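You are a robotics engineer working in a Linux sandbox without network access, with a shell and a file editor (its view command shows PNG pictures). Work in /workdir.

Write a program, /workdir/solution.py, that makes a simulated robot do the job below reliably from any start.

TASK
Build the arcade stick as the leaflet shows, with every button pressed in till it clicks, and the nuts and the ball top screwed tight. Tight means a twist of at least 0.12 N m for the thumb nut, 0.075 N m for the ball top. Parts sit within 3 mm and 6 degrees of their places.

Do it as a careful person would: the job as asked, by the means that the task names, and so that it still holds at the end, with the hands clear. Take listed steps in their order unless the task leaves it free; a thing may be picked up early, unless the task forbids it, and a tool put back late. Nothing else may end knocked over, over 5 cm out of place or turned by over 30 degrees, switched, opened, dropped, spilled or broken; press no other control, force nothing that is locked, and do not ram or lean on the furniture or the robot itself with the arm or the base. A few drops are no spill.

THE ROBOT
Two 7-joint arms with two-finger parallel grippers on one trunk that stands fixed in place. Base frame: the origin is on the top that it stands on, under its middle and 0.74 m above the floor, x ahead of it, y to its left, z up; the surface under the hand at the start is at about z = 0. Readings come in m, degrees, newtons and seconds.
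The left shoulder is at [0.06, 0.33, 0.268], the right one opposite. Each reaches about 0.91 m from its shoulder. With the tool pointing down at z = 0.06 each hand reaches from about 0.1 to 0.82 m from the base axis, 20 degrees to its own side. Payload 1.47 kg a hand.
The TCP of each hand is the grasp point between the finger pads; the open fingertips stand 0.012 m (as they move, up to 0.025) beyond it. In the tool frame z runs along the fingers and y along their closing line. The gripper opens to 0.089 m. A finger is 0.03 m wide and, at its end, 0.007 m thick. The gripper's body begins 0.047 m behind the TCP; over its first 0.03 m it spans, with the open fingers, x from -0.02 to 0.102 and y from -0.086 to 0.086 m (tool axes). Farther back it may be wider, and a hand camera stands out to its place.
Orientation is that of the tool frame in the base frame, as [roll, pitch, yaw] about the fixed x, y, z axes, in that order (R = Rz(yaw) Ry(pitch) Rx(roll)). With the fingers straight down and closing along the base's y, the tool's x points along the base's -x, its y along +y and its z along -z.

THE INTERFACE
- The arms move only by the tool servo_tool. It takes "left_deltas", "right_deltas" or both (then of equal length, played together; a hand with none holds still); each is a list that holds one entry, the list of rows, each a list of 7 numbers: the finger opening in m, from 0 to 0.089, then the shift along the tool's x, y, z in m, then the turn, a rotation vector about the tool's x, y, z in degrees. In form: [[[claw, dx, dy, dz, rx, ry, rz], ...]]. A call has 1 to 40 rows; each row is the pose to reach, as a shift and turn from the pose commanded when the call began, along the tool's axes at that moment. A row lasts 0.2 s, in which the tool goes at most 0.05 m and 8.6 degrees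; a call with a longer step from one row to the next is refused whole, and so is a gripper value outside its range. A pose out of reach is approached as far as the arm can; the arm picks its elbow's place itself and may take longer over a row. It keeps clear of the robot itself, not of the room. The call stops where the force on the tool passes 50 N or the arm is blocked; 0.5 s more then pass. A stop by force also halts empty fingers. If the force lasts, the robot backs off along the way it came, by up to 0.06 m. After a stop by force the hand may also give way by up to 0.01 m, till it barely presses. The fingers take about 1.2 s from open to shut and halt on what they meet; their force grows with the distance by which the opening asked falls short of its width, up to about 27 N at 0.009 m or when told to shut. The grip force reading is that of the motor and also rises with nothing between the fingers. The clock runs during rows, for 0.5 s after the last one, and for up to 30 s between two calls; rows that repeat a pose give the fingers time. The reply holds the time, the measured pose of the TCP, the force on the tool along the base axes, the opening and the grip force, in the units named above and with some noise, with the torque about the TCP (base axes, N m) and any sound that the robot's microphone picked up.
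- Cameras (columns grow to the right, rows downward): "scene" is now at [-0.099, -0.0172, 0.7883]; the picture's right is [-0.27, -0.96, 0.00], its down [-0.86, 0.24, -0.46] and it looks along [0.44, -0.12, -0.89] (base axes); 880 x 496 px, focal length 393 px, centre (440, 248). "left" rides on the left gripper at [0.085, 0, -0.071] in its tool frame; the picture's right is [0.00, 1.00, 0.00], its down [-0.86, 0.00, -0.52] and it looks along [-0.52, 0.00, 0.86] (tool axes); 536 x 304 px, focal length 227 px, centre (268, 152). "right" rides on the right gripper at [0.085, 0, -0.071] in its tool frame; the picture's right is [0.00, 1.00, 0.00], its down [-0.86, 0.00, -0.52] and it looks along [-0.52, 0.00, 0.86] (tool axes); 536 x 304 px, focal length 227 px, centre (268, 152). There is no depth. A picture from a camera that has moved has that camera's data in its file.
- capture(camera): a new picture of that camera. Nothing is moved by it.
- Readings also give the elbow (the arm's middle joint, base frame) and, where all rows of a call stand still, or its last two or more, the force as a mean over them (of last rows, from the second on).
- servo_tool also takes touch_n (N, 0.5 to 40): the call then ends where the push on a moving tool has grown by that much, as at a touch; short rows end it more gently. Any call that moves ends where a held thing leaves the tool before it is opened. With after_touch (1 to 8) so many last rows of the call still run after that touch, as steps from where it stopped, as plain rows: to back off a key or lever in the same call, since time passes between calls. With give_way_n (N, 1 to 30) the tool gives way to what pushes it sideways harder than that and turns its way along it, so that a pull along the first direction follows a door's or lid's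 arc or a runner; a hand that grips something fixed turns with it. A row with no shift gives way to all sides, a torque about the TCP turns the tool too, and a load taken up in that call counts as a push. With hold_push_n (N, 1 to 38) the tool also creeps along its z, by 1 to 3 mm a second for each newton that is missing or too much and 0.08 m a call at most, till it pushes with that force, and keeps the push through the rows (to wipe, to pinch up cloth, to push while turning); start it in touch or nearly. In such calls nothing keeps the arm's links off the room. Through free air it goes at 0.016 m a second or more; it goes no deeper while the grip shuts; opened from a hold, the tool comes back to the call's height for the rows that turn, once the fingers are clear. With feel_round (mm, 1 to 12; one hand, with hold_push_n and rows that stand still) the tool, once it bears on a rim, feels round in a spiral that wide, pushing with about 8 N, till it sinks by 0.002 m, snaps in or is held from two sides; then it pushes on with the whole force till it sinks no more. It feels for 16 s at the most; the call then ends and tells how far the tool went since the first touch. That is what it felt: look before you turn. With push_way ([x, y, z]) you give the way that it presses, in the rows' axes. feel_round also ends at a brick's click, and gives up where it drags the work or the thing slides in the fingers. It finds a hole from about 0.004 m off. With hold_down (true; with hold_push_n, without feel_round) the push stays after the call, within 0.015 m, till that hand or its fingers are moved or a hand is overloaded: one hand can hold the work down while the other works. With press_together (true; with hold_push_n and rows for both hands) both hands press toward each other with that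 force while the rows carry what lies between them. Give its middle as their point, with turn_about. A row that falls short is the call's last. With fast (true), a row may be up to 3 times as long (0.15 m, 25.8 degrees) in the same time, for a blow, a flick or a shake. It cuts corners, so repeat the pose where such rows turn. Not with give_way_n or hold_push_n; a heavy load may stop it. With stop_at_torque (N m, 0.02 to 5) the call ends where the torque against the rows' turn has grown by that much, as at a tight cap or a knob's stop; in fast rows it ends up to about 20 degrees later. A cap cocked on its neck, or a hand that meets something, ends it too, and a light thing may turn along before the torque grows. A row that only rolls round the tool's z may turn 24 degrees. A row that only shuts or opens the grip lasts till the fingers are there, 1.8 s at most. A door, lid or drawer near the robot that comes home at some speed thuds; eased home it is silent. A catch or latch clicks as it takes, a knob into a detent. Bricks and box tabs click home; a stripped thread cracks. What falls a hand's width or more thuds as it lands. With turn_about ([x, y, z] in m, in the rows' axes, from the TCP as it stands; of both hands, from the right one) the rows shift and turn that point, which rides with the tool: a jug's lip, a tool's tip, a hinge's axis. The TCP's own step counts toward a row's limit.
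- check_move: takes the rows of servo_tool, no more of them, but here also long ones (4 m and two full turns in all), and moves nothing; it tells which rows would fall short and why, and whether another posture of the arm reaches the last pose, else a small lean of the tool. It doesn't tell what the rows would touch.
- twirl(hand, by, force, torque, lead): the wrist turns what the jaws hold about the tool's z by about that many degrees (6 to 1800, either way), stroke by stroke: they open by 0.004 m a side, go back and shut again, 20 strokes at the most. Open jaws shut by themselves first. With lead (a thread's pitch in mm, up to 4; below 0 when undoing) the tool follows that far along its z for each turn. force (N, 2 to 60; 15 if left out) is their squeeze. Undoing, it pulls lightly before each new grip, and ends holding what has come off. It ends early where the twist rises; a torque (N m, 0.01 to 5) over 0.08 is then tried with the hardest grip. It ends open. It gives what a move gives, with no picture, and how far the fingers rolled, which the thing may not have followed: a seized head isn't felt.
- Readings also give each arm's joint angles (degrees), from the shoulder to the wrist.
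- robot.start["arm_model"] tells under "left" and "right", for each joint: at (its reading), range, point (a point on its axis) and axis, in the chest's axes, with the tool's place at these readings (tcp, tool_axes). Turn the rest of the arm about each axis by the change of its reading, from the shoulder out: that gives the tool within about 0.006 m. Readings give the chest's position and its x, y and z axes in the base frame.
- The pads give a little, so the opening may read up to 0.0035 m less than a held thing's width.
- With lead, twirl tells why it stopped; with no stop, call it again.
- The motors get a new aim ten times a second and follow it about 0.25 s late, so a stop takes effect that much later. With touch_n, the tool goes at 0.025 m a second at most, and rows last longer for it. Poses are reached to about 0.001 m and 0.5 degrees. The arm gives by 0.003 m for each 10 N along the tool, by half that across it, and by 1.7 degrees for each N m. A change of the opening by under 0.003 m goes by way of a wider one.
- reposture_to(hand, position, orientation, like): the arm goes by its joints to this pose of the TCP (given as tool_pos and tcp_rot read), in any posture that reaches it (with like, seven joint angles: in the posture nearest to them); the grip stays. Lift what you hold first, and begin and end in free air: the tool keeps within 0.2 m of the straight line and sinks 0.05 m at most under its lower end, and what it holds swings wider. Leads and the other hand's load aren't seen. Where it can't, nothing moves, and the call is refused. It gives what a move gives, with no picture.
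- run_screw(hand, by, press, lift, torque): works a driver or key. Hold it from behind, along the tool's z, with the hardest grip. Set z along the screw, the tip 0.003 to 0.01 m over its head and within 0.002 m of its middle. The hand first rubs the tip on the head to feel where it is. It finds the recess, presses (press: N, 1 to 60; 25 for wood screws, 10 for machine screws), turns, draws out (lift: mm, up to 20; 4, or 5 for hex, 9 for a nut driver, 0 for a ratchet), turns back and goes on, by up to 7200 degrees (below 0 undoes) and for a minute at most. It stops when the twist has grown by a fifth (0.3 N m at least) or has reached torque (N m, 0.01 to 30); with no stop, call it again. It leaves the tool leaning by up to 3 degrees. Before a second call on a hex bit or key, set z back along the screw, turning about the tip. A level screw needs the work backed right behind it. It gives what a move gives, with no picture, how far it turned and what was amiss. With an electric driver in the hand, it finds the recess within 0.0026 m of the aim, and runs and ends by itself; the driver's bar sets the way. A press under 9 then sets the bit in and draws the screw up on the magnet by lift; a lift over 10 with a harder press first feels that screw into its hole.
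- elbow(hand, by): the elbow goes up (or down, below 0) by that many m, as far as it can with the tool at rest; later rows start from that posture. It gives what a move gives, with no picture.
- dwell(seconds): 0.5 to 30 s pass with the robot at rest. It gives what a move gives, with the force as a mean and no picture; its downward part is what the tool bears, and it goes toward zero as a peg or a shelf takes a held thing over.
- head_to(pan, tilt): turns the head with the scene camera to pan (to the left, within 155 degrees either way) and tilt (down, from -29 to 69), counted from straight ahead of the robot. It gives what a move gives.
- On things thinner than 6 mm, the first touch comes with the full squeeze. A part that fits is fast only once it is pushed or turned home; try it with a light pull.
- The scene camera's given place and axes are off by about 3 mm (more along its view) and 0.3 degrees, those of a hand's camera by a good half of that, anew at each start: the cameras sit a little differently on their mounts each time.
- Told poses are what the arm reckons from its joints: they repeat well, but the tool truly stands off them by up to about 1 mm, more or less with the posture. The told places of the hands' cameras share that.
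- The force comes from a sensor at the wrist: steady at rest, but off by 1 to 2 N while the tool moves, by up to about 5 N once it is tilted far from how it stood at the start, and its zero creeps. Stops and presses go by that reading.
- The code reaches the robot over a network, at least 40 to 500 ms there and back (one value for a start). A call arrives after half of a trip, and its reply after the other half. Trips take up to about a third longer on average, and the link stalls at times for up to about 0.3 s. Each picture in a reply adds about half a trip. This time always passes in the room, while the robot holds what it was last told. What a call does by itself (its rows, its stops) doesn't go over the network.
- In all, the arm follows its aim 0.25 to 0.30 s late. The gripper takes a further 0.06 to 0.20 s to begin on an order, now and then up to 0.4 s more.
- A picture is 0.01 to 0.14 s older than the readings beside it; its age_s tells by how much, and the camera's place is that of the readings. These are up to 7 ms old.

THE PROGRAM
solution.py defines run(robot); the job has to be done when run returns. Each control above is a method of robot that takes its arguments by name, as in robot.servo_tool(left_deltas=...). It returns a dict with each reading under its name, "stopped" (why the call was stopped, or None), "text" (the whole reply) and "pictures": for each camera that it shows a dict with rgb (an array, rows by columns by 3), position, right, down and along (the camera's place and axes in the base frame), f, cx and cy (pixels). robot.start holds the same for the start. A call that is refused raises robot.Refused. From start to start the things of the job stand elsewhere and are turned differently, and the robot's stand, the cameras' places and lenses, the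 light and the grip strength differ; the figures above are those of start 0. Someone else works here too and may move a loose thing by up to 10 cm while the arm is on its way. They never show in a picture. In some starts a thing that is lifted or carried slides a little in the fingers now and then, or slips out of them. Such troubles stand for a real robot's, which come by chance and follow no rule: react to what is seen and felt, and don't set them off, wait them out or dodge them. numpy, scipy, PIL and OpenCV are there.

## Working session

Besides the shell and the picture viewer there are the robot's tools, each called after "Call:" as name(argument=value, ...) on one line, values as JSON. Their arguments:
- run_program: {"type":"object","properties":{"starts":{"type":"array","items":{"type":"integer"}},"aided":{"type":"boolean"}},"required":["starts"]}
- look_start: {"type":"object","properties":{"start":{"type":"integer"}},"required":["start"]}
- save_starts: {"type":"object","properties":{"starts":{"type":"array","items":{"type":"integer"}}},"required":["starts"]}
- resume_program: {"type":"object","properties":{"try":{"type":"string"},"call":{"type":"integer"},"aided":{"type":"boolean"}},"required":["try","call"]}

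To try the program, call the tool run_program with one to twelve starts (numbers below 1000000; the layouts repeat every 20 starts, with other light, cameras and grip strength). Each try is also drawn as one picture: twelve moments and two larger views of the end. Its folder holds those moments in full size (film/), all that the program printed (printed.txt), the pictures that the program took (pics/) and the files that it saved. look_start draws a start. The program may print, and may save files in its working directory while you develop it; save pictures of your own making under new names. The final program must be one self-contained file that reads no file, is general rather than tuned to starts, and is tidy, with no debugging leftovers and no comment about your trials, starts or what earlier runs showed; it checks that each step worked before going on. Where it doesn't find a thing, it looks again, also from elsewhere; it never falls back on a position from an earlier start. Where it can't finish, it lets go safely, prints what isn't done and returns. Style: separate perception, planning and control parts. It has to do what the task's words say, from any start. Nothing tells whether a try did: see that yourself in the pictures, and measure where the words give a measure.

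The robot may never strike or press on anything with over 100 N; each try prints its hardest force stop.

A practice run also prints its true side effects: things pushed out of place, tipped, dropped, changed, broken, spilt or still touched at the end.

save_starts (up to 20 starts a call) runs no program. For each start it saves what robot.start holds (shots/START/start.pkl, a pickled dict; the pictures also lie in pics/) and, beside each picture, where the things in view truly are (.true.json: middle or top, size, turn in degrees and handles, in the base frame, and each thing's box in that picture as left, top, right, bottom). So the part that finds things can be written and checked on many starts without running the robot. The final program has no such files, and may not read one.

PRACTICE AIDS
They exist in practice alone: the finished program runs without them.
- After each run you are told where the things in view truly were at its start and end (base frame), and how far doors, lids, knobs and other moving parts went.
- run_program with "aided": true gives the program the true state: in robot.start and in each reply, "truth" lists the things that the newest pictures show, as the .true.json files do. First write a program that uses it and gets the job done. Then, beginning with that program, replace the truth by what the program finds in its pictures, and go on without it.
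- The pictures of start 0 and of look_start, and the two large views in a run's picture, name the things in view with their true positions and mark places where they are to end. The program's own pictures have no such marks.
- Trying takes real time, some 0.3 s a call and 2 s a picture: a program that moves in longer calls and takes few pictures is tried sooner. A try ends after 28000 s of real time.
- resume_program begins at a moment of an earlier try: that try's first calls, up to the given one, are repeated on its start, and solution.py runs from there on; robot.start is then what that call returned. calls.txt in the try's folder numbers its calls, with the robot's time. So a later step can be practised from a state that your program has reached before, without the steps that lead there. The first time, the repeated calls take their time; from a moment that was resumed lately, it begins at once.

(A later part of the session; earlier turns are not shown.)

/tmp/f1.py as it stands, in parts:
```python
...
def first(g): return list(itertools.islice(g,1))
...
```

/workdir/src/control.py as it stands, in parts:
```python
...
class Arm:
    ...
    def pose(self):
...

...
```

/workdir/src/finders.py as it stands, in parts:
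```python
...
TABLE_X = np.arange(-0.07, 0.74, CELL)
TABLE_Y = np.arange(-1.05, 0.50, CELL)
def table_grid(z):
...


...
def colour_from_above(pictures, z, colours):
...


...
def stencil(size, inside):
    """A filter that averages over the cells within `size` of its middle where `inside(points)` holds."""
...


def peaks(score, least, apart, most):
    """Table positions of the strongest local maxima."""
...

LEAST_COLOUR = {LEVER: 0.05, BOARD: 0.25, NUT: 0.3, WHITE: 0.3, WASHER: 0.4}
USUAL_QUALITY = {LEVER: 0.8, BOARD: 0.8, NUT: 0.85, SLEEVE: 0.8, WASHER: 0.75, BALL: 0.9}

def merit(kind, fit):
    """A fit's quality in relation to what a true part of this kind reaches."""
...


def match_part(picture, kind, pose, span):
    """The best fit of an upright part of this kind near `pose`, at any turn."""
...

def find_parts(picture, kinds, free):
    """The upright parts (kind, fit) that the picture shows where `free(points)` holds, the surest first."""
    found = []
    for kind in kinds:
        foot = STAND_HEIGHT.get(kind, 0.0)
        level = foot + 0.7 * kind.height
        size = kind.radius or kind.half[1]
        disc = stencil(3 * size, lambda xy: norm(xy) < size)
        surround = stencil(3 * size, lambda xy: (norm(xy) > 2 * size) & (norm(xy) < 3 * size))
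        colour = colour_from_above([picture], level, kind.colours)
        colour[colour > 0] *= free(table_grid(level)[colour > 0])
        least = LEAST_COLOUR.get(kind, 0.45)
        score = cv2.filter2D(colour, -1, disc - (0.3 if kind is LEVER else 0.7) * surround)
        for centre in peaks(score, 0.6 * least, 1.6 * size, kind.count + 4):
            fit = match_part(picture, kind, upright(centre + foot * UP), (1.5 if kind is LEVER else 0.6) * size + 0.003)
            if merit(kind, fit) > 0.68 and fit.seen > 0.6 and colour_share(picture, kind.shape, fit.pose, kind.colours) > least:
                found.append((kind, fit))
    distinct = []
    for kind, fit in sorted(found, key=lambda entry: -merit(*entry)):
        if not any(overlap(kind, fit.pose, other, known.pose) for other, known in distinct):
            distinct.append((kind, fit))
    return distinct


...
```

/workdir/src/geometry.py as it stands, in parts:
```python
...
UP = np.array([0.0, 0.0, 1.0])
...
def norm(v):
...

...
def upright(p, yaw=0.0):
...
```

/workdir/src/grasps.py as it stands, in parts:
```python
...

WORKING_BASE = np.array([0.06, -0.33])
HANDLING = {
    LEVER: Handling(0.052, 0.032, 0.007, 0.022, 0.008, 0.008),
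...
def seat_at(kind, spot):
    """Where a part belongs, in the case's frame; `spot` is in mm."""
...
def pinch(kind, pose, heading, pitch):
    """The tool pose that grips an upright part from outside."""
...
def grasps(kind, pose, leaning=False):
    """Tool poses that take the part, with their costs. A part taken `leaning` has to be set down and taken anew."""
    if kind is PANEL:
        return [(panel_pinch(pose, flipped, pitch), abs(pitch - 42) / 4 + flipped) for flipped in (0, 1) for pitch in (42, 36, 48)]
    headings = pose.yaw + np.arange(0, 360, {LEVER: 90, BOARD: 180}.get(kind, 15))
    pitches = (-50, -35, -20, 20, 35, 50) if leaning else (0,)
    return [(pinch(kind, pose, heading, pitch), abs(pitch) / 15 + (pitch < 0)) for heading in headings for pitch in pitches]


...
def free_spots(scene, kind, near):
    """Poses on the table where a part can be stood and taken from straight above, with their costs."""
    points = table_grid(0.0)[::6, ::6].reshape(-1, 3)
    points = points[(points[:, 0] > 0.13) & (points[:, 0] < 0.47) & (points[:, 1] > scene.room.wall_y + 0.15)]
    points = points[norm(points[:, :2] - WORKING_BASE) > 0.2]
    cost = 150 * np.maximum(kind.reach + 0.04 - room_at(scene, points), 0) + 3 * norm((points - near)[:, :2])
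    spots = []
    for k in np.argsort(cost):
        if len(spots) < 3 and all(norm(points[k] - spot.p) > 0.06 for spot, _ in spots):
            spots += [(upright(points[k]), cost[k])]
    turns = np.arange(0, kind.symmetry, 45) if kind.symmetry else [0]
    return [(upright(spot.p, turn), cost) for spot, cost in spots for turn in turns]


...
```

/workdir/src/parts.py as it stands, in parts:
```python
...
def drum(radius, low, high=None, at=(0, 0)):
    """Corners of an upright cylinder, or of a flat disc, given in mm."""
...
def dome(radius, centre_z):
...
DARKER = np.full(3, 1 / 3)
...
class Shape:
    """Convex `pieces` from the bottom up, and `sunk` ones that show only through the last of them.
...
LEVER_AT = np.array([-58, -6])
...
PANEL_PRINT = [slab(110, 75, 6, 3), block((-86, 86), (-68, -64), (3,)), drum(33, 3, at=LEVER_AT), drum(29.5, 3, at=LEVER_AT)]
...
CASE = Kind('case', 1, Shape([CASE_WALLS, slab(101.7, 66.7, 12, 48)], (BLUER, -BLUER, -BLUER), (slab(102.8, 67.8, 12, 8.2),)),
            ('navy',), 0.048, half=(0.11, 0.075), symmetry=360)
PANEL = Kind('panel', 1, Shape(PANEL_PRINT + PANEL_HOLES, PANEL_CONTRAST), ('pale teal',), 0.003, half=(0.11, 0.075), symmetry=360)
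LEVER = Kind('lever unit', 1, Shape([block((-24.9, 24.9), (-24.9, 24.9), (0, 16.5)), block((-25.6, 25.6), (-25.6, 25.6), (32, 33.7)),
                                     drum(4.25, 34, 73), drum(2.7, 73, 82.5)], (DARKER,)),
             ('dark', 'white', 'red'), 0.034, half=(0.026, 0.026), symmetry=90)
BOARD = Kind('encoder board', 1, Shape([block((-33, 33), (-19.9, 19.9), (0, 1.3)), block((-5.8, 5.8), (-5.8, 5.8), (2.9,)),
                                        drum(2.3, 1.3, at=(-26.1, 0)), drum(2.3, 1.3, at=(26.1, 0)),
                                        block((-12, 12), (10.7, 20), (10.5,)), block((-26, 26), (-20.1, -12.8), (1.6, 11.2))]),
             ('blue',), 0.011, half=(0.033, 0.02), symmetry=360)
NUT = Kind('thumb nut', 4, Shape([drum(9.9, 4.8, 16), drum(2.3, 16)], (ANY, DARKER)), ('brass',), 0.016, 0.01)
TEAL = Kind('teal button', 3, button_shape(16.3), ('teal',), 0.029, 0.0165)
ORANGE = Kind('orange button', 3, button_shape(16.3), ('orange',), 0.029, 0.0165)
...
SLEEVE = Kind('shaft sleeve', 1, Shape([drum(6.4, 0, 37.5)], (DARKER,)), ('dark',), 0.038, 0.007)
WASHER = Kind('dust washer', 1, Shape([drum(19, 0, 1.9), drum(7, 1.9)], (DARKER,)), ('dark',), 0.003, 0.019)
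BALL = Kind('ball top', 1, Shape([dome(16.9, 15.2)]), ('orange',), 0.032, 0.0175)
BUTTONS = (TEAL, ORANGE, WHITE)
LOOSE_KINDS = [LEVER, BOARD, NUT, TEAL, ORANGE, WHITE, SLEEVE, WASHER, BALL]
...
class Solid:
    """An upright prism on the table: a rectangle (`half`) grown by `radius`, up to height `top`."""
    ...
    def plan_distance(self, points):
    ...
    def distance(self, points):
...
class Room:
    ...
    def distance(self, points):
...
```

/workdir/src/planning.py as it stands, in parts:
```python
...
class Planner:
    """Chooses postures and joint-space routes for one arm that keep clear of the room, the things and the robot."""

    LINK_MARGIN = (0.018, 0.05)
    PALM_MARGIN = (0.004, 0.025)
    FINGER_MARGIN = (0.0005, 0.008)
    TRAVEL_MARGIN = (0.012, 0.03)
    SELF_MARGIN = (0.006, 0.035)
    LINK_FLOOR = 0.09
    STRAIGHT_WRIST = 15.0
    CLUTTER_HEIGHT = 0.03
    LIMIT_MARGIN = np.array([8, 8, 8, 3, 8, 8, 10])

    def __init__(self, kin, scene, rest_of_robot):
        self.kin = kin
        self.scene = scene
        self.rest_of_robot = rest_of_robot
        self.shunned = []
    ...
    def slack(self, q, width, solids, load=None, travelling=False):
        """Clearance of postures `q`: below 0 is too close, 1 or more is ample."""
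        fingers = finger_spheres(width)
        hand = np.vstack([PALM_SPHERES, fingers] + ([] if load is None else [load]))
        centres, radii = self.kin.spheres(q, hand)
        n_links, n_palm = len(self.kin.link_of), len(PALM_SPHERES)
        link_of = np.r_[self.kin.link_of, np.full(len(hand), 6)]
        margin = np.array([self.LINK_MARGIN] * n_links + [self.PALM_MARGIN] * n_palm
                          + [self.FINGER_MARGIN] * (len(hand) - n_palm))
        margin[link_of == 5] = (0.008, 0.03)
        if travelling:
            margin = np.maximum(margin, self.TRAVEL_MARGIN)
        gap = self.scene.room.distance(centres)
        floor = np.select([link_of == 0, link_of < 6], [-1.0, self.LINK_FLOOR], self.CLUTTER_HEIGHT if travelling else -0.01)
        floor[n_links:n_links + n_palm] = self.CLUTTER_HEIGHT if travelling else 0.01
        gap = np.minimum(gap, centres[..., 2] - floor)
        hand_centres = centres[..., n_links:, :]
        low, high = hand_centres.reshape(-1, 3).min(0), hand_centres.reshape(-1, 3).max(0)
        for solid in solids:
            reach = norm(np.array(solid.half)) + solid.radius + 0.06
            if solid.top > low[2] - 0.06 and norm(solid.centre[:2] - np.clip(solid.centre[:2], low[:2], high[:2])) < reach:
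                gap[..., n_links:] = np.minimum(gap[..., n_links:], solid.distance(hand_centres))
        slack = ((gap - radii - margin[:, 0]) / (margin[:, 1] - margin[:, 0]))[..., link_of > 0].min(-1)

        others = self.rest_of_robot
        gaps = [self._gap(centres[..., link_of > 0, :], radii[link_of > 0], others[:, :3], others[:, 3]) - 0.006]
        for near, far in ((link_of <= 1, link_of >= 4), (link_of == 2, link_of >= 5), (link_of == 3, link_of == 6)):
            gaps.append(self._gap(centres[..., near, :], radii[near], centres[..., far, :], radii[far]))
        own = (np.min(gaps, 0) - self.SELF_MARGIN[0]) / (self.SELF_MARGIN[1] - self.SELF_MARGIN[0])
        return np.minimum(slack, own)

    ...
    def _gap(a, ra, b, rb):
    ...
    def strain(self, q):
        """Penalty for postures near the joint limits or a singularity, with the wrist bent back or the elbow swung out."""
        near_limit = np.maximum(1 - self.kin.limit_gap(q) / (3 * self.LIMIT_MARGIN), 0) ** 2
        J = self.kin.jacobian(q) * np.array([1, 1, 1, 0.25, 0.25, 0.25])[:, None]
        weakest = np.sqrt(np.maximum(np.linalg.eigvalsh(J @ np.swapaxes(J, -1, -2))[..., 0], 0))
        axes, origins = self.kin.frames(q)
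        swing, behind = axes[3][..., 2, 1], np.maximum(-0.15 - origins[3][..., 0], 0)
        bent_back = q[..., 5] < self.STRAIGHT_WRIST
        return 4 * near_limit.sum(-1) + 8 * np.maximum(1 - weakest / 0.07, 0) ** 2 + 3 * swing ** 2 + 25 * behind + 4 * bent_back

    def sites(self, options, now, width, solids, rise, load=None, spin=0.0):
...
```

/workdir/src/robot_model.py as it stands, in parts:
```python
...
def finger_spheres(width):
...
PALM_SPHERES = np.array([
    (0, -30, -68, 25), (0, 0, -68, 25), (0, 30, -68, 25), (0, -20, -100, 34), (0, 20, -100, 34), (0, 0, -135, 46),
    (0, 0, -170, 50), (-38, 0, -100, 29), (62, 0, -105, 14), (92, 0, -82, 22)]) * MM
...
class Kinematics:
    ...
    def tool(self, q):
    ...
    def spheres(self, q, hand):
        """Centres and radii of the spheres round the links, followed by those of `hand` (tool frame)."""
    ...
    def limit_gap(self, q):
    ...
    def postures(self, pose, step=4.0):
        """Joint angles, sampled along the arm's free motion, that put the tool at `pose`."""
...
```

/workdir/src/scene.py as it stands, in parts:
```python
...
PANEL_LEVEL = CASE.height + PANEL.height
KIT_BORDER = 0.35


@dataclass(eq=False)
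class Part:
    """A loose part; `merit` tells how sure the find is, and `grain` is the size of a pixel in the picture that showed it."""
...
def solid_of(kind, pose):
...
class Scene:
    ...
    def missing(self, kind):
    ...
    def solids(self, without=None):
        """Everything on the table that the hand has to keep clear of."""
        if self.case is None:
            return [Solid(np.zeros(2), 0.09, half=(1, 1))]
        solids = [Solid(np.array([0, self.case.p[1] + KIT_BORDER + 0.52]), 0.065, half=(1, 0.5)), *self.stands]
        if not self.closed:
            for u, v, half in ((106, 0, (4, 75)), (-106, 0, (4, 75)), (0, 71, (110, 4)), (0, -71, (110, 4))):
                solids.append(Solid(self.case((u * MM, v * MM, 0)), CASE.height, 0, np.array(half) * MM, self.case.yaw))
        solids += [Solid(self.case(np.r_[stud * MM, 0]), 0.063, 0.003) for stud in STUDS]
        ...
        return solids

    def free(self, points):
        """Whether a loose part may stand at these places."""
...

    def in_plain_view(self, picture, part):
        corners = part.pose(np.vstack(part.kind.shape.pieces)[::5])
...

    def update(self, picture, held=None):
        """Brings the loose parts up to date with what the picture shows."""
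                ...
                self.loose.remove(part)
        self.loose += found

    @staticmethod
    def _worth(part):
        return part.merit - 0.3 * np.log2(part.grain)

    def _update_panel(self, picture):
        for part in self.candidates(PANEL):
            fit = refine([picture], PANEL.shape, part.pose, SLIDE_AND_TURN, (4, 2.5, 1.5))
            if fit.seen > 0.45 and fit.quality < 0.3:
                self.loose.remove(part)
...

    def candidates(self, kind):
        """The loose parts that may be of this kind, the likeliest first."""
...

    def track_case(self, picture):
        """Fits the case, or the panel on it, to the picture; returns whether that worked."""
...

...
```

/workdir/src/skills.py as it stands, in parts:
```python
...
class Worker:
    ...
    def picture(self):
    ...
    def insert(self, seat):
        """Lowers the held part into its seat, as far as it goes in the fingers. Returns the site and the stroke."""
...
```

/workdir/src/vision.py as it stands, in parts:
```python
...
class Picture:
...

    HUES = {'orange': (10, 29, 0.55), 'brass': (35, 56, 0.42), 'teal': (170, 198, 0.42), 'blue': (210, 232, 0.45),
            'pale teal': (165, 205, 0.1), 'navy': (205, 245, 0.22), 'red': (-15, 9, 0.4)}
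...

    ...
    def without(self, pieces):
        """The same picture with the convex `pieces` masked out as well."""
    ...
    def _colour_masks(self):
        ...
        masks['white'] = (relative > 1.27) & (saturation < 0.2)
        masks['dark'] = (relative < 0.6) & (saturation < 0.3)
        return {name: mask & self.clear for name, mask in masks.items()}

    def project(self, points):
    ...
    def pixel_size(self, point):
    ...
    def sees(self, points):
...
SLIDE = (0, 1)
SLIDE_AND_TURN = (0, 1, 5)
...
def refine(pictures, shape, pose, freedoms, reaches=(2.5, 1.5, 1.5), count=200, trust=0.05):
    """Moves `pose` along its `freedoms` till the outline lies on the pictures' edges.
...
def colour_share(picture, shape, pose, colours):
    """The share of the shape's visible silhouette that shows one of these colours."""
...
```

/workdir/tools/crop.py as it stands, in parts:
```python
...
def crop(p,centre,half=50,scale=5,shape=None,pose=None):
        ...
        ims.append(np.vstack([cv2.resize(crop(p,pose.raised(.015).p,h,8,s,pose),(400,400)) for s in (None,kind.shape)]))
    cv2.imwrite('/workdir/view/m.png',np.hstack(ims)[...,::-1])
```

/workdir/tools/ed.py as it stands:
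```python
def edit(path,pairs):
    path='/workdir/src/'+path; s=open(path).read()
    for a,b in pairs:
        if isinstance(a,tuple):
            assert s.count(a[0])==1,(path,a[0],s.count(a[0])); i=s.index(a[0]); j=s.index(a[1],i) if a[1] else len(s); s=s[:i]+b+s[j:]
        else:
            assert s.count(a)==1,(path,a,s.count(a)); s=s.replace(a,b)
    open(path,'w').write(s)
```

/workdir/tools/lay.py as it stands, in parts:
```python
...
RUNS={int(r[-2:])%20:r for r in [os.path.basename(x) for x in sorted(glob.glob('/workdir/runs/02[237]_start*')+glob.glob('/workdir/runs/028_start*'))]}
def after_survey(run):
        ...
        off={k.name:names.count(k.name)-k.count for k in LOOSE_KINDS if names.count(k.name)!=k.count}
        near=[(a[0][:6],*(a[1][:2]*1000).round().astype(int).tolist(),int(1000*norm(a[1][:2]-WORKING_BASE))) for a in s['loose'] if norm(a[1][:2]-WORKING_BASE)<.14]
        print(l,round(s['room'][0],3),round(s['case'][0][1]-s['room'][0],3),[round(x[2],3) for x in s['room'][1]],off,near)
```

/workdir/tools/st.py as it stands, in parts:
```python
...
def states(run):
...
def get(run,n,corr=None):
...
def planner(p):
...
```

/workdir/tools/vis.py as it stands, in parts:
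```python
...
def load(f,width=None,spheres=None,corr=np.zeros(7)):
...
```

```bash
cd /workdir; grep -c leaning runs/02[23]*/log.txt | tr '\n' ' '; cat > /tmp/a.py <<'E'
import sys; sys.path.insert(0,'/workdir/tools')
from lay import *
run=RUNS[19]; p=get(run,364); P=planner(p); sc=p.scene; sc.room.wall_y=-.495
part=[x for x in sc.loose if x.kind is TEAL][0]; print(part.pose.p,[(x.kind.name,x.pose.p[:2].round(2)) for x in sc.loose])
K=P.kin; w=.043; hand=np.vstack([PALM_SPHERES,finger_spheres(w)]); lo=np.r_[K.link_of,np.full(len(hand),6)]; nl=len(K.link_of); res=[]
for pitch in (-60,-50,-35,-20,20,35,42,50,57,65):
  for h in np.arange(0,360,7.5):
    t=pinch(TEAL,part.pose,h,pitch); H=t(hand[:,:3]); r=hand[:,3]
    wall=(H[:,1]-r+.495).min(); base=(np.hypot(H[:,0]-.06,H[:,1]+.33)-r-.048).min(); fl=(H[:,2]-r)[:10].min()
    if min(wall,base)<-.004: continue
    q=K.postures(t); q=q[(K.limit_gap(q)>3).all(1)]
    if not len(q): res.append((-1,pitch,h,wall,base,fl)); continue
    c,rad=K.spheres(q,hand); lw=(c[:,:nl,1]-rad[:nl]+.495).min(1)
    own=np.min([P._gap(c[:,a],rad[a],c[:,b],rad[b]) for a,b in ((lo<=1,(lo>=4)&(lo<6)),(lo==2,lo>=5),(lo==3,lo==6))],0)
    k=np.argmax(np.minimum(lw-.008,own)); res.append((min(lw[k]-.008,own[k],wall,base),pitch,h,wall,base,fl,lw[k],own[k],q[k].round()))
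for x in sorted(res,key=lambda x:-x[0])[:14]: print(x[1:3],'wall,base,floor,linkwall,own',(np.array(x[3:8])*1000).round(),x[8:])
E
python3 /tmp/a.py
```

```text
runs/022_start40/log.txt:1 runs/022_start41/log.txt:0 runs/022_start42/log.txt:0 runs/022_start43/log.txt:0 runs/023_start44/log.txt:2 runs/023_start45/log.txt:1 runs/023_start48/log.txt:0 runs/023_start59/log.txt:2 [ 0.08 -0.41  0.  ] [('dust washer', array([0.53, 0.08])), ('orange button', array([ 0.1 , -0.07])), ('orange button', array([ 0.02, -0.17])), ('white button', array([ 0.49, -0.09])), ('shaft sleeve', array([0.37, 0.02])), ('orange button', array([ 0.2 , -0.34])), ('white button', array([ 0.49, -0.27])), ('white button', array([ 0.14, -0.28])), ('teal button', array([ 0.08, -0.41]))]
(57, np.float64(172.5)) wall,base,floor,linkwall,own [  8.   6. -16.  14. 103.] (array([ 61.,  30., -75., 164.,  13.,  67., -32.]),)
(65, np.float64(180.0)) wall,base,floor,linkwall,own [ 14.   6. -34.  43.  48.] (array([-121.,  -39.,  118.,  159.,   17.,   71.,  -36.]),)
(-50, np.float64(352.5)) wall,base,floor,linkwall,own [ 9.  5. 46. 17. 85.] (array([ 78.,  28., -93., 169.,  13.,  64., 148.]),)
(50, np.float64(172.5)) wall,base,floor,linkwall,own [ 9.  5. -0. 17. 85.] (array([ 78.,  28., -93., 169.,  13.,  64., -32.]),)
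(-60, np.float64(0.0)) wall,base,floor,linkwall,own [ 14.   5.  26.  43. 104.] (array([ 66.,  36., -70., 163.,  17.,  69., 144.]),)
(-60, np.float64(352.5)) wall,base,floor,linkwall,own [ 8.  6. 26. 13. 38.] (array([-125.,  -32.,  111.,  161.,   14.,   69.,  148.]),)
(57, np.float64(180.0)) wall,base,floor,linkwall,own [ 14.   5. -16.  43. 100.] (array([ 71.,  34., -76., 165.,  17.,  67., -36.]),)
(42, np.float64(172.5)) wall,base,floor,linkwall,own [10.  4. 18. 20. 61.] (array([ 106.,   26., -126.,  176.,    6.,   61.,  -28.]),)
(65, np.float64(187.5)) wall,base,floor,linkwall,own [ 22.   4. -34.  68. 114.] (array([ 91.,  87., -66., 156.,  49.,  98., -72.]),)
(50, np.float64(180.0)) wall,base,floor,linkwall,own [14.  4. -0. 43. 77.] (array([ 86.,  31., -93., 171.,  16.,  64., -36.]),)
(-50, np.float64(0.0)) wall,base,floor,linkwall,own [14.  4. 46. 43. 77.] (array([ 86.,  31., -93., 171.,  16.,  64., 144.]),)
(65, np.float64(172.5)) wall,base,floor,linkwall,own [  7.   7. -34.  11. 115.] (array([ 48.,  36., -60., 157.,  14.,  72., -32.]),)
(-60, np.float64(7.5)) wall,base,floor,linkwall,own [21.  3. 26. 67. 97.] (array([ 96.,  92., -68., 159.,  53., 102., 104.]),)
(57, np.float64(187.5)) wall,base,floor,linkwall,own [ 21.   3. -16.  66.  87.] (array([ 84.,  47., -75., 166.,  29.,  71., -48.]),)
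```

```bash
cd /workdir; cat tools/crop.py; cat > tools/truths.py <<'E'
import sys,json; sys.path.insert(0,'/workdir/tools')
from lay import *
def start_truth(l):
    """kind -> list of true (centre,yaw) from the survey pictures of that layout"""
    out={}; S=states(RUNS[l]); things=[]
    for n in sorted(S):
        if S[n]['case'] is not None: break
        things+=S[n]['reply'].get('truth') or []
    for t in things:
        for k in LOOSE_KINDS:
            if t['name']==k.name and all(norm(np.array(t['centre'])-c)>.01 for c,_ in out.get(k,[])): out.setdefault(k,[]).append((np.array(t['centre']),t.get('yaw')))
    return out
def tile(p,x,half=0.04,size=110,label=''):
    u=p.project(np.array(x)); r=half/p.pixel_size(np.array(x)); M=np.array([[size/2/r,0,size/2-u[0]*size/2/r],[0,size/2/r,size/2-u[1]*size/2/r]])
    im=cv2.warpAffine(np.clip(p.rgb*1.2,0,255).astype(np.uint8),M,(size,size),flags=cv2.INTER_CUBIC)
    for i,t in enumerate(label.split('\n')): cv2.putText(im,t,(1,9+10*i),0,.33,(255,255,0))
    return im
def sheet(tiles,cols=12,out='/workdir/view/m.png'):
    tiles=list(tiles); tiles+=[tiles[0]*0]*(-len(tiles)%cols)
    cv2.imwrite(out,np.vstack([np.hstack(tiles[i:i+cols]) for i in range(0,len(tiles),cols)])[...,::-1])
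E
cat > /tmp/a.py <<'E'
import sys; sys.path.insert(0,'/workdir/tools')
from truths import *
T=[]; X=[]
for l,r in sorted(RUNS.items()):
    S=states(r); tr=start_truth(l); n1=after_survey(r); P=[get(r,n) for n in sorted(S) if S[n]['case'] is None]
    c=tr[WASHER][0][0]
    for p in [p for p in P if p.sees(c)][:3]:
        fit=refine([p],WASHER.shape,upright((*c[:2],.01)),SLIDE)
        T.append(tile(p,c,label=f'{l}/{p.n} q{fit.quality:.2f}\nc{colour_share(p,WASHER.shape,fit.pose,WASHER.colours):.2f}'))
    for kind in (BOARD,LEVER):
        if not any(a[0]==kind.name for a in S[n1]['loose']):
            c,yaw=tr[kind][0]
            for p in [p for p in P if p.sees(c)]:
                fit=refine([p],kind.shape,upright((*c[:2],0),yaw),SLIDE_AND_TURN)
                X.append(tile(p,c,.06,label=f'{l}/{p.n} q{fit.quality:.2f} s{fit.seen:.2f}\nc{colour_share(p,kind.shape,fit.pose,kind.colours):.2f}'))
    for a in S[n1]['loose']:
        if a[0]==SLEEVE.name and norm(a[1][:2]-tr[SLEEVE][0][0][:2])>.01:
            p=min([p for p in P if p.sees(a[1])],key=lambda p:abs(p.pixel_size(a[1])-a[4])); X.append(tile(p,a[1]+(0,0,.02),label=f'{l} sl {a[3]:.2f}\n{(a[1][:2]*1000).round()}'))
sheet(T+X)
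E
python3 /tmp/a.py
```

```text
import sys; sys.path.insert(0,'/workdir/tools')
from st import *
def crop(p,centre,half=50,scale=5,shape=None,pose=None):
    rgb=loadpic(p.file)['rgb']; c=p.project(centre).round().astype(int)
    pad=cv2.copyMakeBorder(np.ascontiguousarray(rgb),200,200,200,200,cv2.BORDER_CONSTANT)
    im=cv2.resize(pad[c[1]+200-half:c[1]+200+half,c[0]+200-half:c[0]+200+half],None,fx=scale,fy=scale,interpolation=cv2.INTER_CUBIC)
    im=np.clip(255*(im/255.)**0.7,0,255).astype(np.uint8)
    if shape is not None:
        e=outline(p,shape,pose,150)
        for u in p.project(pose(e.points)): cv2.circle(im,tuple(((u-c+half+0.5)*scale).astype(int)),2,(0,255,0),-1)
    return im
if __name__=='__main__':
    ims=[]
    for n in (384,391,486,493):
        p=get('022_start40',n)
        if p.load: kind=p.load.kind; pose=p.tool@p.load.in_hand
        else:
            part=min(p.scene.loose,key=lambda a:norm(a.pose.p[:2]-p.tool.p[:2])); kind=part.kind; pose=refine([p],kind.shape,part.pose,SLIDE).pose
        h=45 if p.load else 22
        ims.append(np.vstack([cv2.resize(crop(p,pose.raised(.015).p,h,8,s,pose),(400,400)) for s in (None,kind.shape)]))
    cv2.imwrite('/workdir/view/m.png',np.hstack(ims)[...,::-1])
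```

View /workdir/view/m.png

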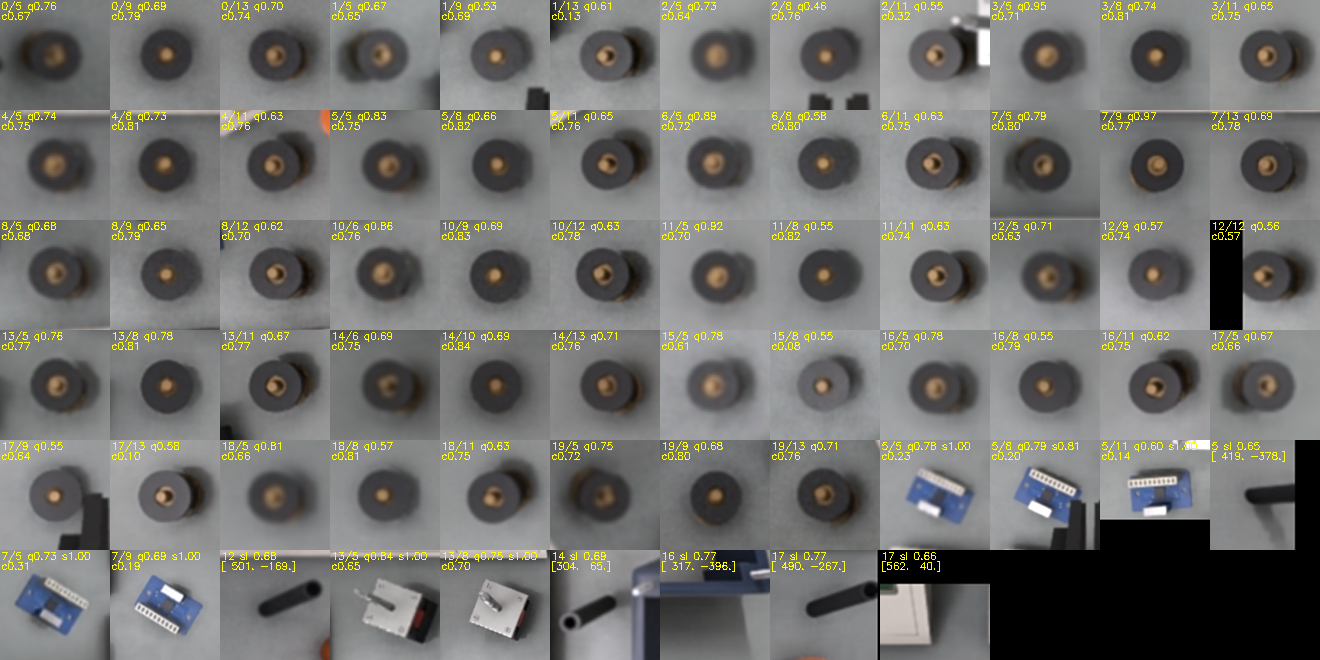

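```bash
cd /workdir; python3 - <<'E'
import sys; sys.path.insert(0,'tools')
from ed import edit
edit('vision.py',[("'blue': (210, 232, 0.45)","'blue': (210, 234, 0.36)"),
("        masks['dark'] = (relative < 0.6) & (saturation < 0.3)\n","        masks['dark'] = (relative < 0.6) & (saturation < 0.3)\n        masks['dim'] = (relative < 0.84) & (saturation < 0.3)\n")])
edit('parts.py',[("Shape([drum(19, 0, 1.9), drum(7, 1.9)], (DARKER,)), ('dark',)","Shape([drum(19, 0, 1.9), drum(7, 1.9)], (DARKER,)), ('dim',)")])
edit('finders.py',[("BOARD: 0.25, NUT","BOARD: 0.17, NUT")])
E
cat > tools/bench.py <<'E'
import sys; sys.path.insert(0,'/workdir/tools')
from truths import *
def bench(l):
    r=RUNS[l]; S=states(r); tr=start_truth(l); p1=get(r,after_survey(r)); sc=p1.scene; sc.loose=[x for x in sc.loose if x.kind is PANEL]; sc.room.wall_y=round(sc.case.p[1],2)-.415
    for n in sorted(S):
        if S[n]['case'] is None: sc.update(get(r,n),PANEL)
    out=[]; low=[]
    for k in LOOSE_KINDS:
        own=[x for x in sc.loose if x.kind is k]
        for c,_ in tr.get(k,[]):
            m=[x for x in own if norm(x.pose.p[:2]-c[:2])<.006]
            if not m: out.append(f'MISS {k.name} {(c[:2]*1000).round()}')
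            elif m[0].merit<.8: low.append(f'{k.name[:5]} {m[0].merit:.2f}')
        if len(own)!=k.count: out.append(f'{k.name} '+str([(*(x.pose.p[:2]*1000).round().astype(int).tolist(),round(float(x.merit),2)) for x in own]))
    print(l,out,low,flush=True)
if __name__=='__main__':
    for l in eval(sys.argv[1]):
        if l in RUNS: bench(l)
E
cat > tools/par.sh <<'E'
#!/bin/bash
export OMP_NUM_THREADS=1 OPENBLAS_NUM_THREADS=1
python3 /workdir/tools/$1 'range(0,20,2)' > /tmp/r0.txt 2>&1 & python3 /workdir/tools/$1 'range(1,20,2)' > /tmp/r1.txt 2>&1; wait; sort -n -s /tmp/r0.txt /tmp/r1.txt
E
chmod +x tools/par.sh; time tools/par.sh bench.py
cat > /tmp/a.py <<'E'
import sys; sys.path.insert(0,'/workdir/tools')
from truths import *
import finders
c,yaw=start_truth(13)[LEVER][0]
for n in (5,8):
    p=get(RUNS[13],n); lev=0.7*LEVER.height; col=colour_from_above([p],lev,LEVER.colours); size=.026
    disc = stencil(3 * size, lambda xy: norm(xy) < size); sur = stencil(3 * size, lambda xy: (norm(xy) > 2 * size) & (norm(xy) < 3 * size))
    sc=get(RUNS[13],after_survey(RUNS[13])).scene; col[col>0]*=sc.free(table_grid(lev)[col>0])
    s=cv2.filter2D(col,-1,disc-.3*sur); print(c,[((x[:2]*1000).round(),round(float(s[np.argmin(abs(TABLE_X-x[0])),np.argmin(abs(TABLE_Y-x[1]))]),2)) for x in peaks(s,.03,1.6*size,12)])
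E
python3 /tmp/a.py
```

```text
0 [] []
1 [] []
2 [] ['dust  0.74']
3 ['shaft sleeve [(231, -705, 1.19), (228, -692, 0.74)]'] []
4 ['MISS thumb nut [  45. -493.]', 'thumb nut [(264, -510, 1.02), (281, -426, 0.89), (337, -436, 0.88)]'] []
5 ['shaft sleeve [(430, -377, 1.23), (419, -378, 0.65)]'] []
6 [] []
7 [] []
8 [] []
10 [] []
11 [] []
12 ['shaft sleeve [(505, -179, 1.2), (501, -169, 0.68)]'] ['white 0.69', 'dust  0.76']
13 ['MISS lever unit [472.  -3.]', 'lever unit []'] []
14 ['MISS shaft sleeve [299.  78.]'] []
15 [] []
16 ['shaft sleeve [(199, -453, 0.98), (317, -396, 0.77)]'] []
17 ['shaft sleeve [(494, -279, 1.19), (490, -267, 0.77), (562, 40, 0.66)]'] ['dust  0.78']
18 [] []
19 [] []
[ 0.47 -0.    0.04] [(array([440., 170.]), 0.92), (array([438., 107.]), 0.92), (array([465., -30.]), 0.88), (array([315., 147.]), 0.82), (array([465., 137.]), 0.81), (array([413., 140.]), 0.77), (array([310., 102.]), 0.69), (array([480.,   7.]), 0.65), (array([ 275., -413.]), 0.57), (array([ 485., -103.]), 0.53), (array([ 235., -408.]), 0.53), (array([270.,  92.]), 0.52)]
[ 0.47 -0.    0.04] [(array([438., 115.]), 0.93), (array([433., 197.]), 0.9), (array([453., 162.]), 0.87), (array([293., 205.]), 0.86), (array([248., 207.]), 0.84), (array([313., 145.]), 0.78), (array([465., -18.]), 0.77), (array([413., 147.]), 0.73), (array([393., 205.]), 0.7), (array([473., 200.]), 0.64), (array([328., 107.]), 0.6), (array([333., 202.]), 0.54)]
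real	1m19.445s
user	2m28.123s
sys	0m2.278s
```

```bash
cd /workdir; python3 - <<'E'
import sys; sys.path.insert(0,'tools')
from ed import edit
edit('finders.py',[
('''def find_parts(picture, kinds, free):
    """The upright parts (kind, fit) that the picture shows where `free(points)` holds, the surest first."""''',
'''def find_parts(picture, kinds, likely):
    """The upright parts (kind, fit) that the picture shows, the surest first; `likely(points)` weighs the places."""'''),
("*= free(table_grid","*= likely(table_grid"),
("""            fit = match_part(picture, kind, upright(centre + foot * UP), (1.5 if kind is LEVER else 0.6) * size + 0.003)
""","""            fit = match_part(picture, kind, upright(centre + foot * UP), SEARCH_SPAN.get(kind, 0.6 * size + 0.003))
"""),
("USUAL_QUALITY = {","SEARCH_SPAN = {LEVER: 0.044, SLEEVE: 0.017}\nUSUAL_QUALITY = {"),
("kind.count + 4):","kind.count + 5):")])
edit('scene.py',[
(('    def free(self, points):','    def in_plain_view'),'''    def likely(self, points):
        """How likely a loose part stands at these places: not at all in fixed things, less so among the neighbouring kit."""
        ground = points * (1, 1, 0)
        free = (self.room.distance(ground) > 0.003) & (norm(ground - (0.015, 0, 0)) > 0.075)
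        for solid in [solid_of(CASE, self.case), ARM_FOOT] + [part.solid() for part in self.loose if part.kind is PANEL]:
            free &= solid.plan_distance(points) > 0.003
        return free * np.where(self.foreign(points), 0.6, 1.0)

    def foreign(self, points):
        return points[..., 1] > self.case.p[1] + KIT_BORDER

'''),
("""        found = []
        for kind, fit in find_parts(picture, [kind for kind in LOOSE_KINDS if self.missing(kind)], self.free):
            foreign = fit.pose.p[1] > self.case.p[1] + KIT_BORDER
            found.append(Part(kind, fit.pose, merit(kind, fit) * fit.seen ** 0.3 - 0.3 * foreign, picture.pixel_size(fit.pose.p)))
""","""        picture = picture.without([self.case(PANEL_PRINT[0] + CASE.height * UP)])
        found = [Part(kind, fit.pose, merit(kind, fit) * fit.seen ** 0.3 - 0.3 * self.foreign(fit.pose.p), picture.pixel_size(fit.pose.p))
                 for kind, fit in find_parts(picture, [kind for kind in LOOSE_KINDS if self.missing(kind)], self.likely)]
"""),
("""        self.loose += found

""","""        self.loose += found
        for kind in LOOSE_KINDS:
            spare = self.of_kind(kind)[self.missing(kind) - (held is kind):]
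            self.loose = [part for part in self.loose if part not in spare or part.merit > 0.8]

    def complete(self):
        \"\"\"Whether every part that is still to be mounted has been found.\"\"\"
        return all(len(self.of_kind(kind)) >= self.missing(kind) for kind in LOOSE_KINDS)

"""),
(('    def candidates(self, kind):','    def track_case'),'''    def of_kind(self, kind):
        return sorted((part for part in self.loose if part.kind is kind), key=lambda part: -part.merit)

    def candidates(self, kind):
        """The loose parts that may be of this kind, the likeliest first; from afar, the ball looks like an orange button."""
        alike = [part for part in self.loose if {part.kind, kind} == {ORANGE, BALL} and part.grain > 0.001]
        return self.of_kind(kind) + sorted(alike, key=lambda part: part.merit)

'''),
("KIT_BORDER = 0.35\n","KIT_BORDER = 0.35\nARM_FOOT = Solid(np.array([0.06, -0.33]), 0.009, 0.063)\n"),
("half=(1, 0.5)), *self.stands]","half=(1, 0.5)), ARM_FOOT, *self.stands]"),
])
edit('grasps.py',[("WORKING_BASE = np.array([0.06, -0.33])\n",""),("points[:, :2] - WORKING_BASE","points[:, :2] - ARM_FOOT.centre"),
("(-50, -35, -20, 20, 35, 50)","(-58, -48, -35, -20, 20, 35, 48)")])
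edit('planning.py',[
("""        for near, far in ((link_of <= 1, link_of >= 4), (link_of == 2, link_of >= 5), (link_of == 3, link_of == 6)):
            gaps.append(self._gap(centres[..., near, :], radii[near], centres[..., far, :], radii[far]))
""","""        slim = radii - (0 if travelling else self.FINGER_LEEWAY) * (np.arange(len(radii)) >= n_links + n_palm)
        for near, far in ((link_of <= 1, link_of >= 4), (link_of == 2, link_of >= 5), (link_of == 3, link_of == 6)):
            gaps.append(self._gap(centres[..., near, :], radii[near], centres[..., far, :], slim[far]))
"""),
("    LINK_FLOOR = 0.09\n","    FINGER_LEEWAY = 0.005\n    LINK_FLOOR = 0.09\n"),
("LINK_MARGIN = (0.018, 0.05)","LINK_MARGIN = (0.014, 0.045)"),
("margin[link_of == 5] = (0.008, 0.03)","margin[link_of == 5] = (0.01, 0.03)"),
("""        return 4 * near_limit.sum(-1) + 8 * np.maximum(1 - weakest / 0.07, 0) ** 2 + 3 * swing ** 2 + 25 * behind + 4 * bent_back
""","""        return (4 * near_limit.sum(-1) + 8 * np.maximum(1 - weakest / 0.07, 0) ** 2 + 3 * swing ** 2 + 25 * behind + 4 * bent_back
                + np.maximum(np.abs(q[..., 1]) - 60, 0) / 5)
""")])
E
sed -i 's/WORKING_BASE/ARM_FOOT.centre/g' tools/lay.py; sed -i 's/-0.412$/-0.414/' tools/reach.py
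time tools/par.sh bench.py
cat > /tmp/a.py <<'E'
import sys; sys.path.insert(0,'/workdir/tools')
from truths import *
r='023_start45'; S=states(r); ns=sorted(S)[-3:]
for rad,cz in ((16.9,15.2),(17.2,14.9),(17.5,14.6)):
    sh=Shape([dome(rad,cz)]); out=[]
    for n in ns:
        p=get(r,n)
        pose=p.tool@p.load.in_hand if p.load else ([x.pose for x in p.scene.loose if x.kind is BALL] or [p.scene.case@seat_at(BALL,LEVER_AT)])[0]
        f=refine([p],sh,pose,SLIDE); g=refine([p],sh,pose,(0,1,2),count=300); out.append((round(f.quality,2),round(g.quality,2),((g.pose.p-pose.p)*1000).round(1).tolist()))
    print(rad,out)
E
python3 /tmp/a.py; tail -22 runs/023_start45/log.txt | grep -v left | cut -c1-200
```

```text
0 [] []
1 [] []
2 [] ['dust  0.74']
3 ['shaft sleeve [(237, -695, 0.82), (231, -704, 1.2)]'] []
4 ['MISS thumb nut [  45. -493.]', 'thumb nut [(264, -510, 1.02), (281, -426, 0.89), (337, -436, 0.88)]'] []
5 [] []
6 [] []
7 [] []
8 [] []
10 [] []
11 [] []
12 [] ['white 0.69', 'dust  0.76']
13 ['MISS dust washer [492. -88.]'] []
14 [] []
15 [] []
16 [] []
17 [] ['dust  0.78']
18 [] []
19 [] []
16.9 [(0.86, 0.86, [-1.0, 0.6, 1.5]), (0.62, 0.93, [1.3, -0.5, 1.7]), (0.71, 0.77, [0.8, 0.9, 2.4])]
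17.2 [(0.87, 0.86, [0.2, 1.0, -0.9]), (0.9, 0.93, [-0.2, -0.5, 0.6]), (0.76, 0.77, [-0.1, -0.2, 0.7])]
17.5 [(0.75, 0.87, [1.5, 1.3, -3.4]), (0.9, 0.94, [-1.7, -0.5, -0.5]), (0.73, 0.78, [-1.0, -1.3, -1.1])]
STEP ball top [-58  -6] 578 1104.7
 approach ball top [ 310.6  -571.68    0.  ]  1.3
  picture 582 1109.3 [ 310.1 -571.7  124.4] [-32. -15. -13. 150.  -4.  44. 124.]
   seen [ 310.28 -570.89    0.  ] 0.0 0.86 1.0 TRUE [310, -569, 16] yaw 98.0 tilt 0 z [0.0, 0.032]
   grip 0.0344 [-0.08 -0.01 -0.04]
 hover ball top 3.3 280.0
  picture 589 1122.7 [ 260.6 -222.7  159.4] [ 17. -50.  12. 167.  10.  63.  20.]
      held0 [-0.21 -0.48  0.  ] 0.62 slid [ 1.28 -0.5   1.7 ] 0.94
   held [ 1.28  0.5  -1.7 ] [ 261.85 -223.29  132.2 ] 164.7 lean 0.0 0.94 0.66 
   case [ 265.87 -281.01] -90.28 0.87 0.47
     # 591 servo_tool 1126.1 ['stopped in row 4 touch'] [ 0.8  0.2 -2.1]
     # 603 servo_tool 1159.6 ['stopped in row 14 (right hand): the torque grew by the amount asked'] [-0.3  0.5  0.1]
   strokes 4 2.5 
     # 605 twirl 1175.2 ['fingers rolled: 10.0', 'strokes: 2', 'stopped: the twist at the wrist rose to the torque asked for'] [ 0.5  0.1 -0.2]
  picture 609 1179.1 [ 260.1 -222.8  154.5] [ 27. -48.   2. 168.   1.  61. -22.]
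   case [ 265.91 -280.92] -90.27 0.92 0.5
   sits ball top [-0.63 -0.75] 0.71 1.0 colour 0.92
real	1m22.426s
user	2m32.301s
sys	0m2.185s
```

```bash
cd /workdir; sed -i 's/dome(16.9, 15.2)/dome(17.25, 14.85)/' src/parts.py; cat > /tmp/a.py <<'E'
import sys; sys.path.insert(0,'/workdir/tools')
from truths import *
l=13; r=RUNS[l]; S=states(r); p1=get(r,after_survey(r)); sc=p1.scene; sc.loose=[x for x in sc.loose if x.kind is PANEL]
for n in sorted(S):
    if S[n]['case'] is None: sc.update(get(r,n),PANEL); print(n,[((x.pose.p*1000).round(),round(x.merit,2),round(x.grain*1000,2)) for x in sc.of_kind(WASHER)])
# washer: fit dims on the stand, close pictures
T=[]
for r,n in (('023_start44',602),):
    p=get(r,n); c=upright((.502,-.126,.010))
    for name,sh in (('now',WASHER.shape),('hole-',Shape([drum(19,0,1.9),drum(7,1.9)],(DARKER,-DARKER))),('top',Shape([drum(19,1.9),drum(7,1.9)],(DARKER,))),('rim',Shape([drum(19,0,1.9)],(DARKER,))),('any',Shape([drum(19,0,1.9)]))):
        f=refine([p],sh,c,SLIDE); print(name,f.pose.p*1000,f.quality)
from crop import crop
ims=[crop(p,c.p,30,7,s,c) for s in (None,WASHER.shape)]
r='023_start45'
for n in sorted(states(r)):
    s=states(r)[n]
    if s['load'] and s['load'][0]==WASHER.name:
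        p=get(r,n); ims+=[cv2.resize(crop(p,(p.tool@p.load.in_hand).p,55,4,None),(420,420))]; break
cv2.imwrite('/workdir/view/m.png',np.hstack(ims)[...,::-1])
E
python3 /tmp/a.py
```

```text
5 [(array([492., -90.,  10.]), np.float64(1.01), 1.95)]
8 [(array([491., -89.,  10.]), np.float64(1.04), 1.25)]
11 [(array([491., -89.,  10.]), np.float64(1.04), 1.25)]
14 [(array([491., -89.,  10.]), np.float64(1.04), 1.25)]
17 [(array([491., -89.,  10.]), np.float64(1.04), 1.25)]
20 [(array([483., -99.,  10.]), np.float64(0.66), 1.5)]
23 [(array([483., -99.,  10.]), np.float64(0.66), 1.5)]
now [ 501.87 -124.51   10.  ] 0.4854943910030582
hole- [ 502.01 -124.75   10.  ] 0.3731875088871464
top [ 501.85 -124.52   10.  ] 0.48185591014884793
rim [ 501.95 -124.56   10.  ] 0.5166822390116991
any [ 502.03 -124.54   10.  ] 0.8507016873751098
```

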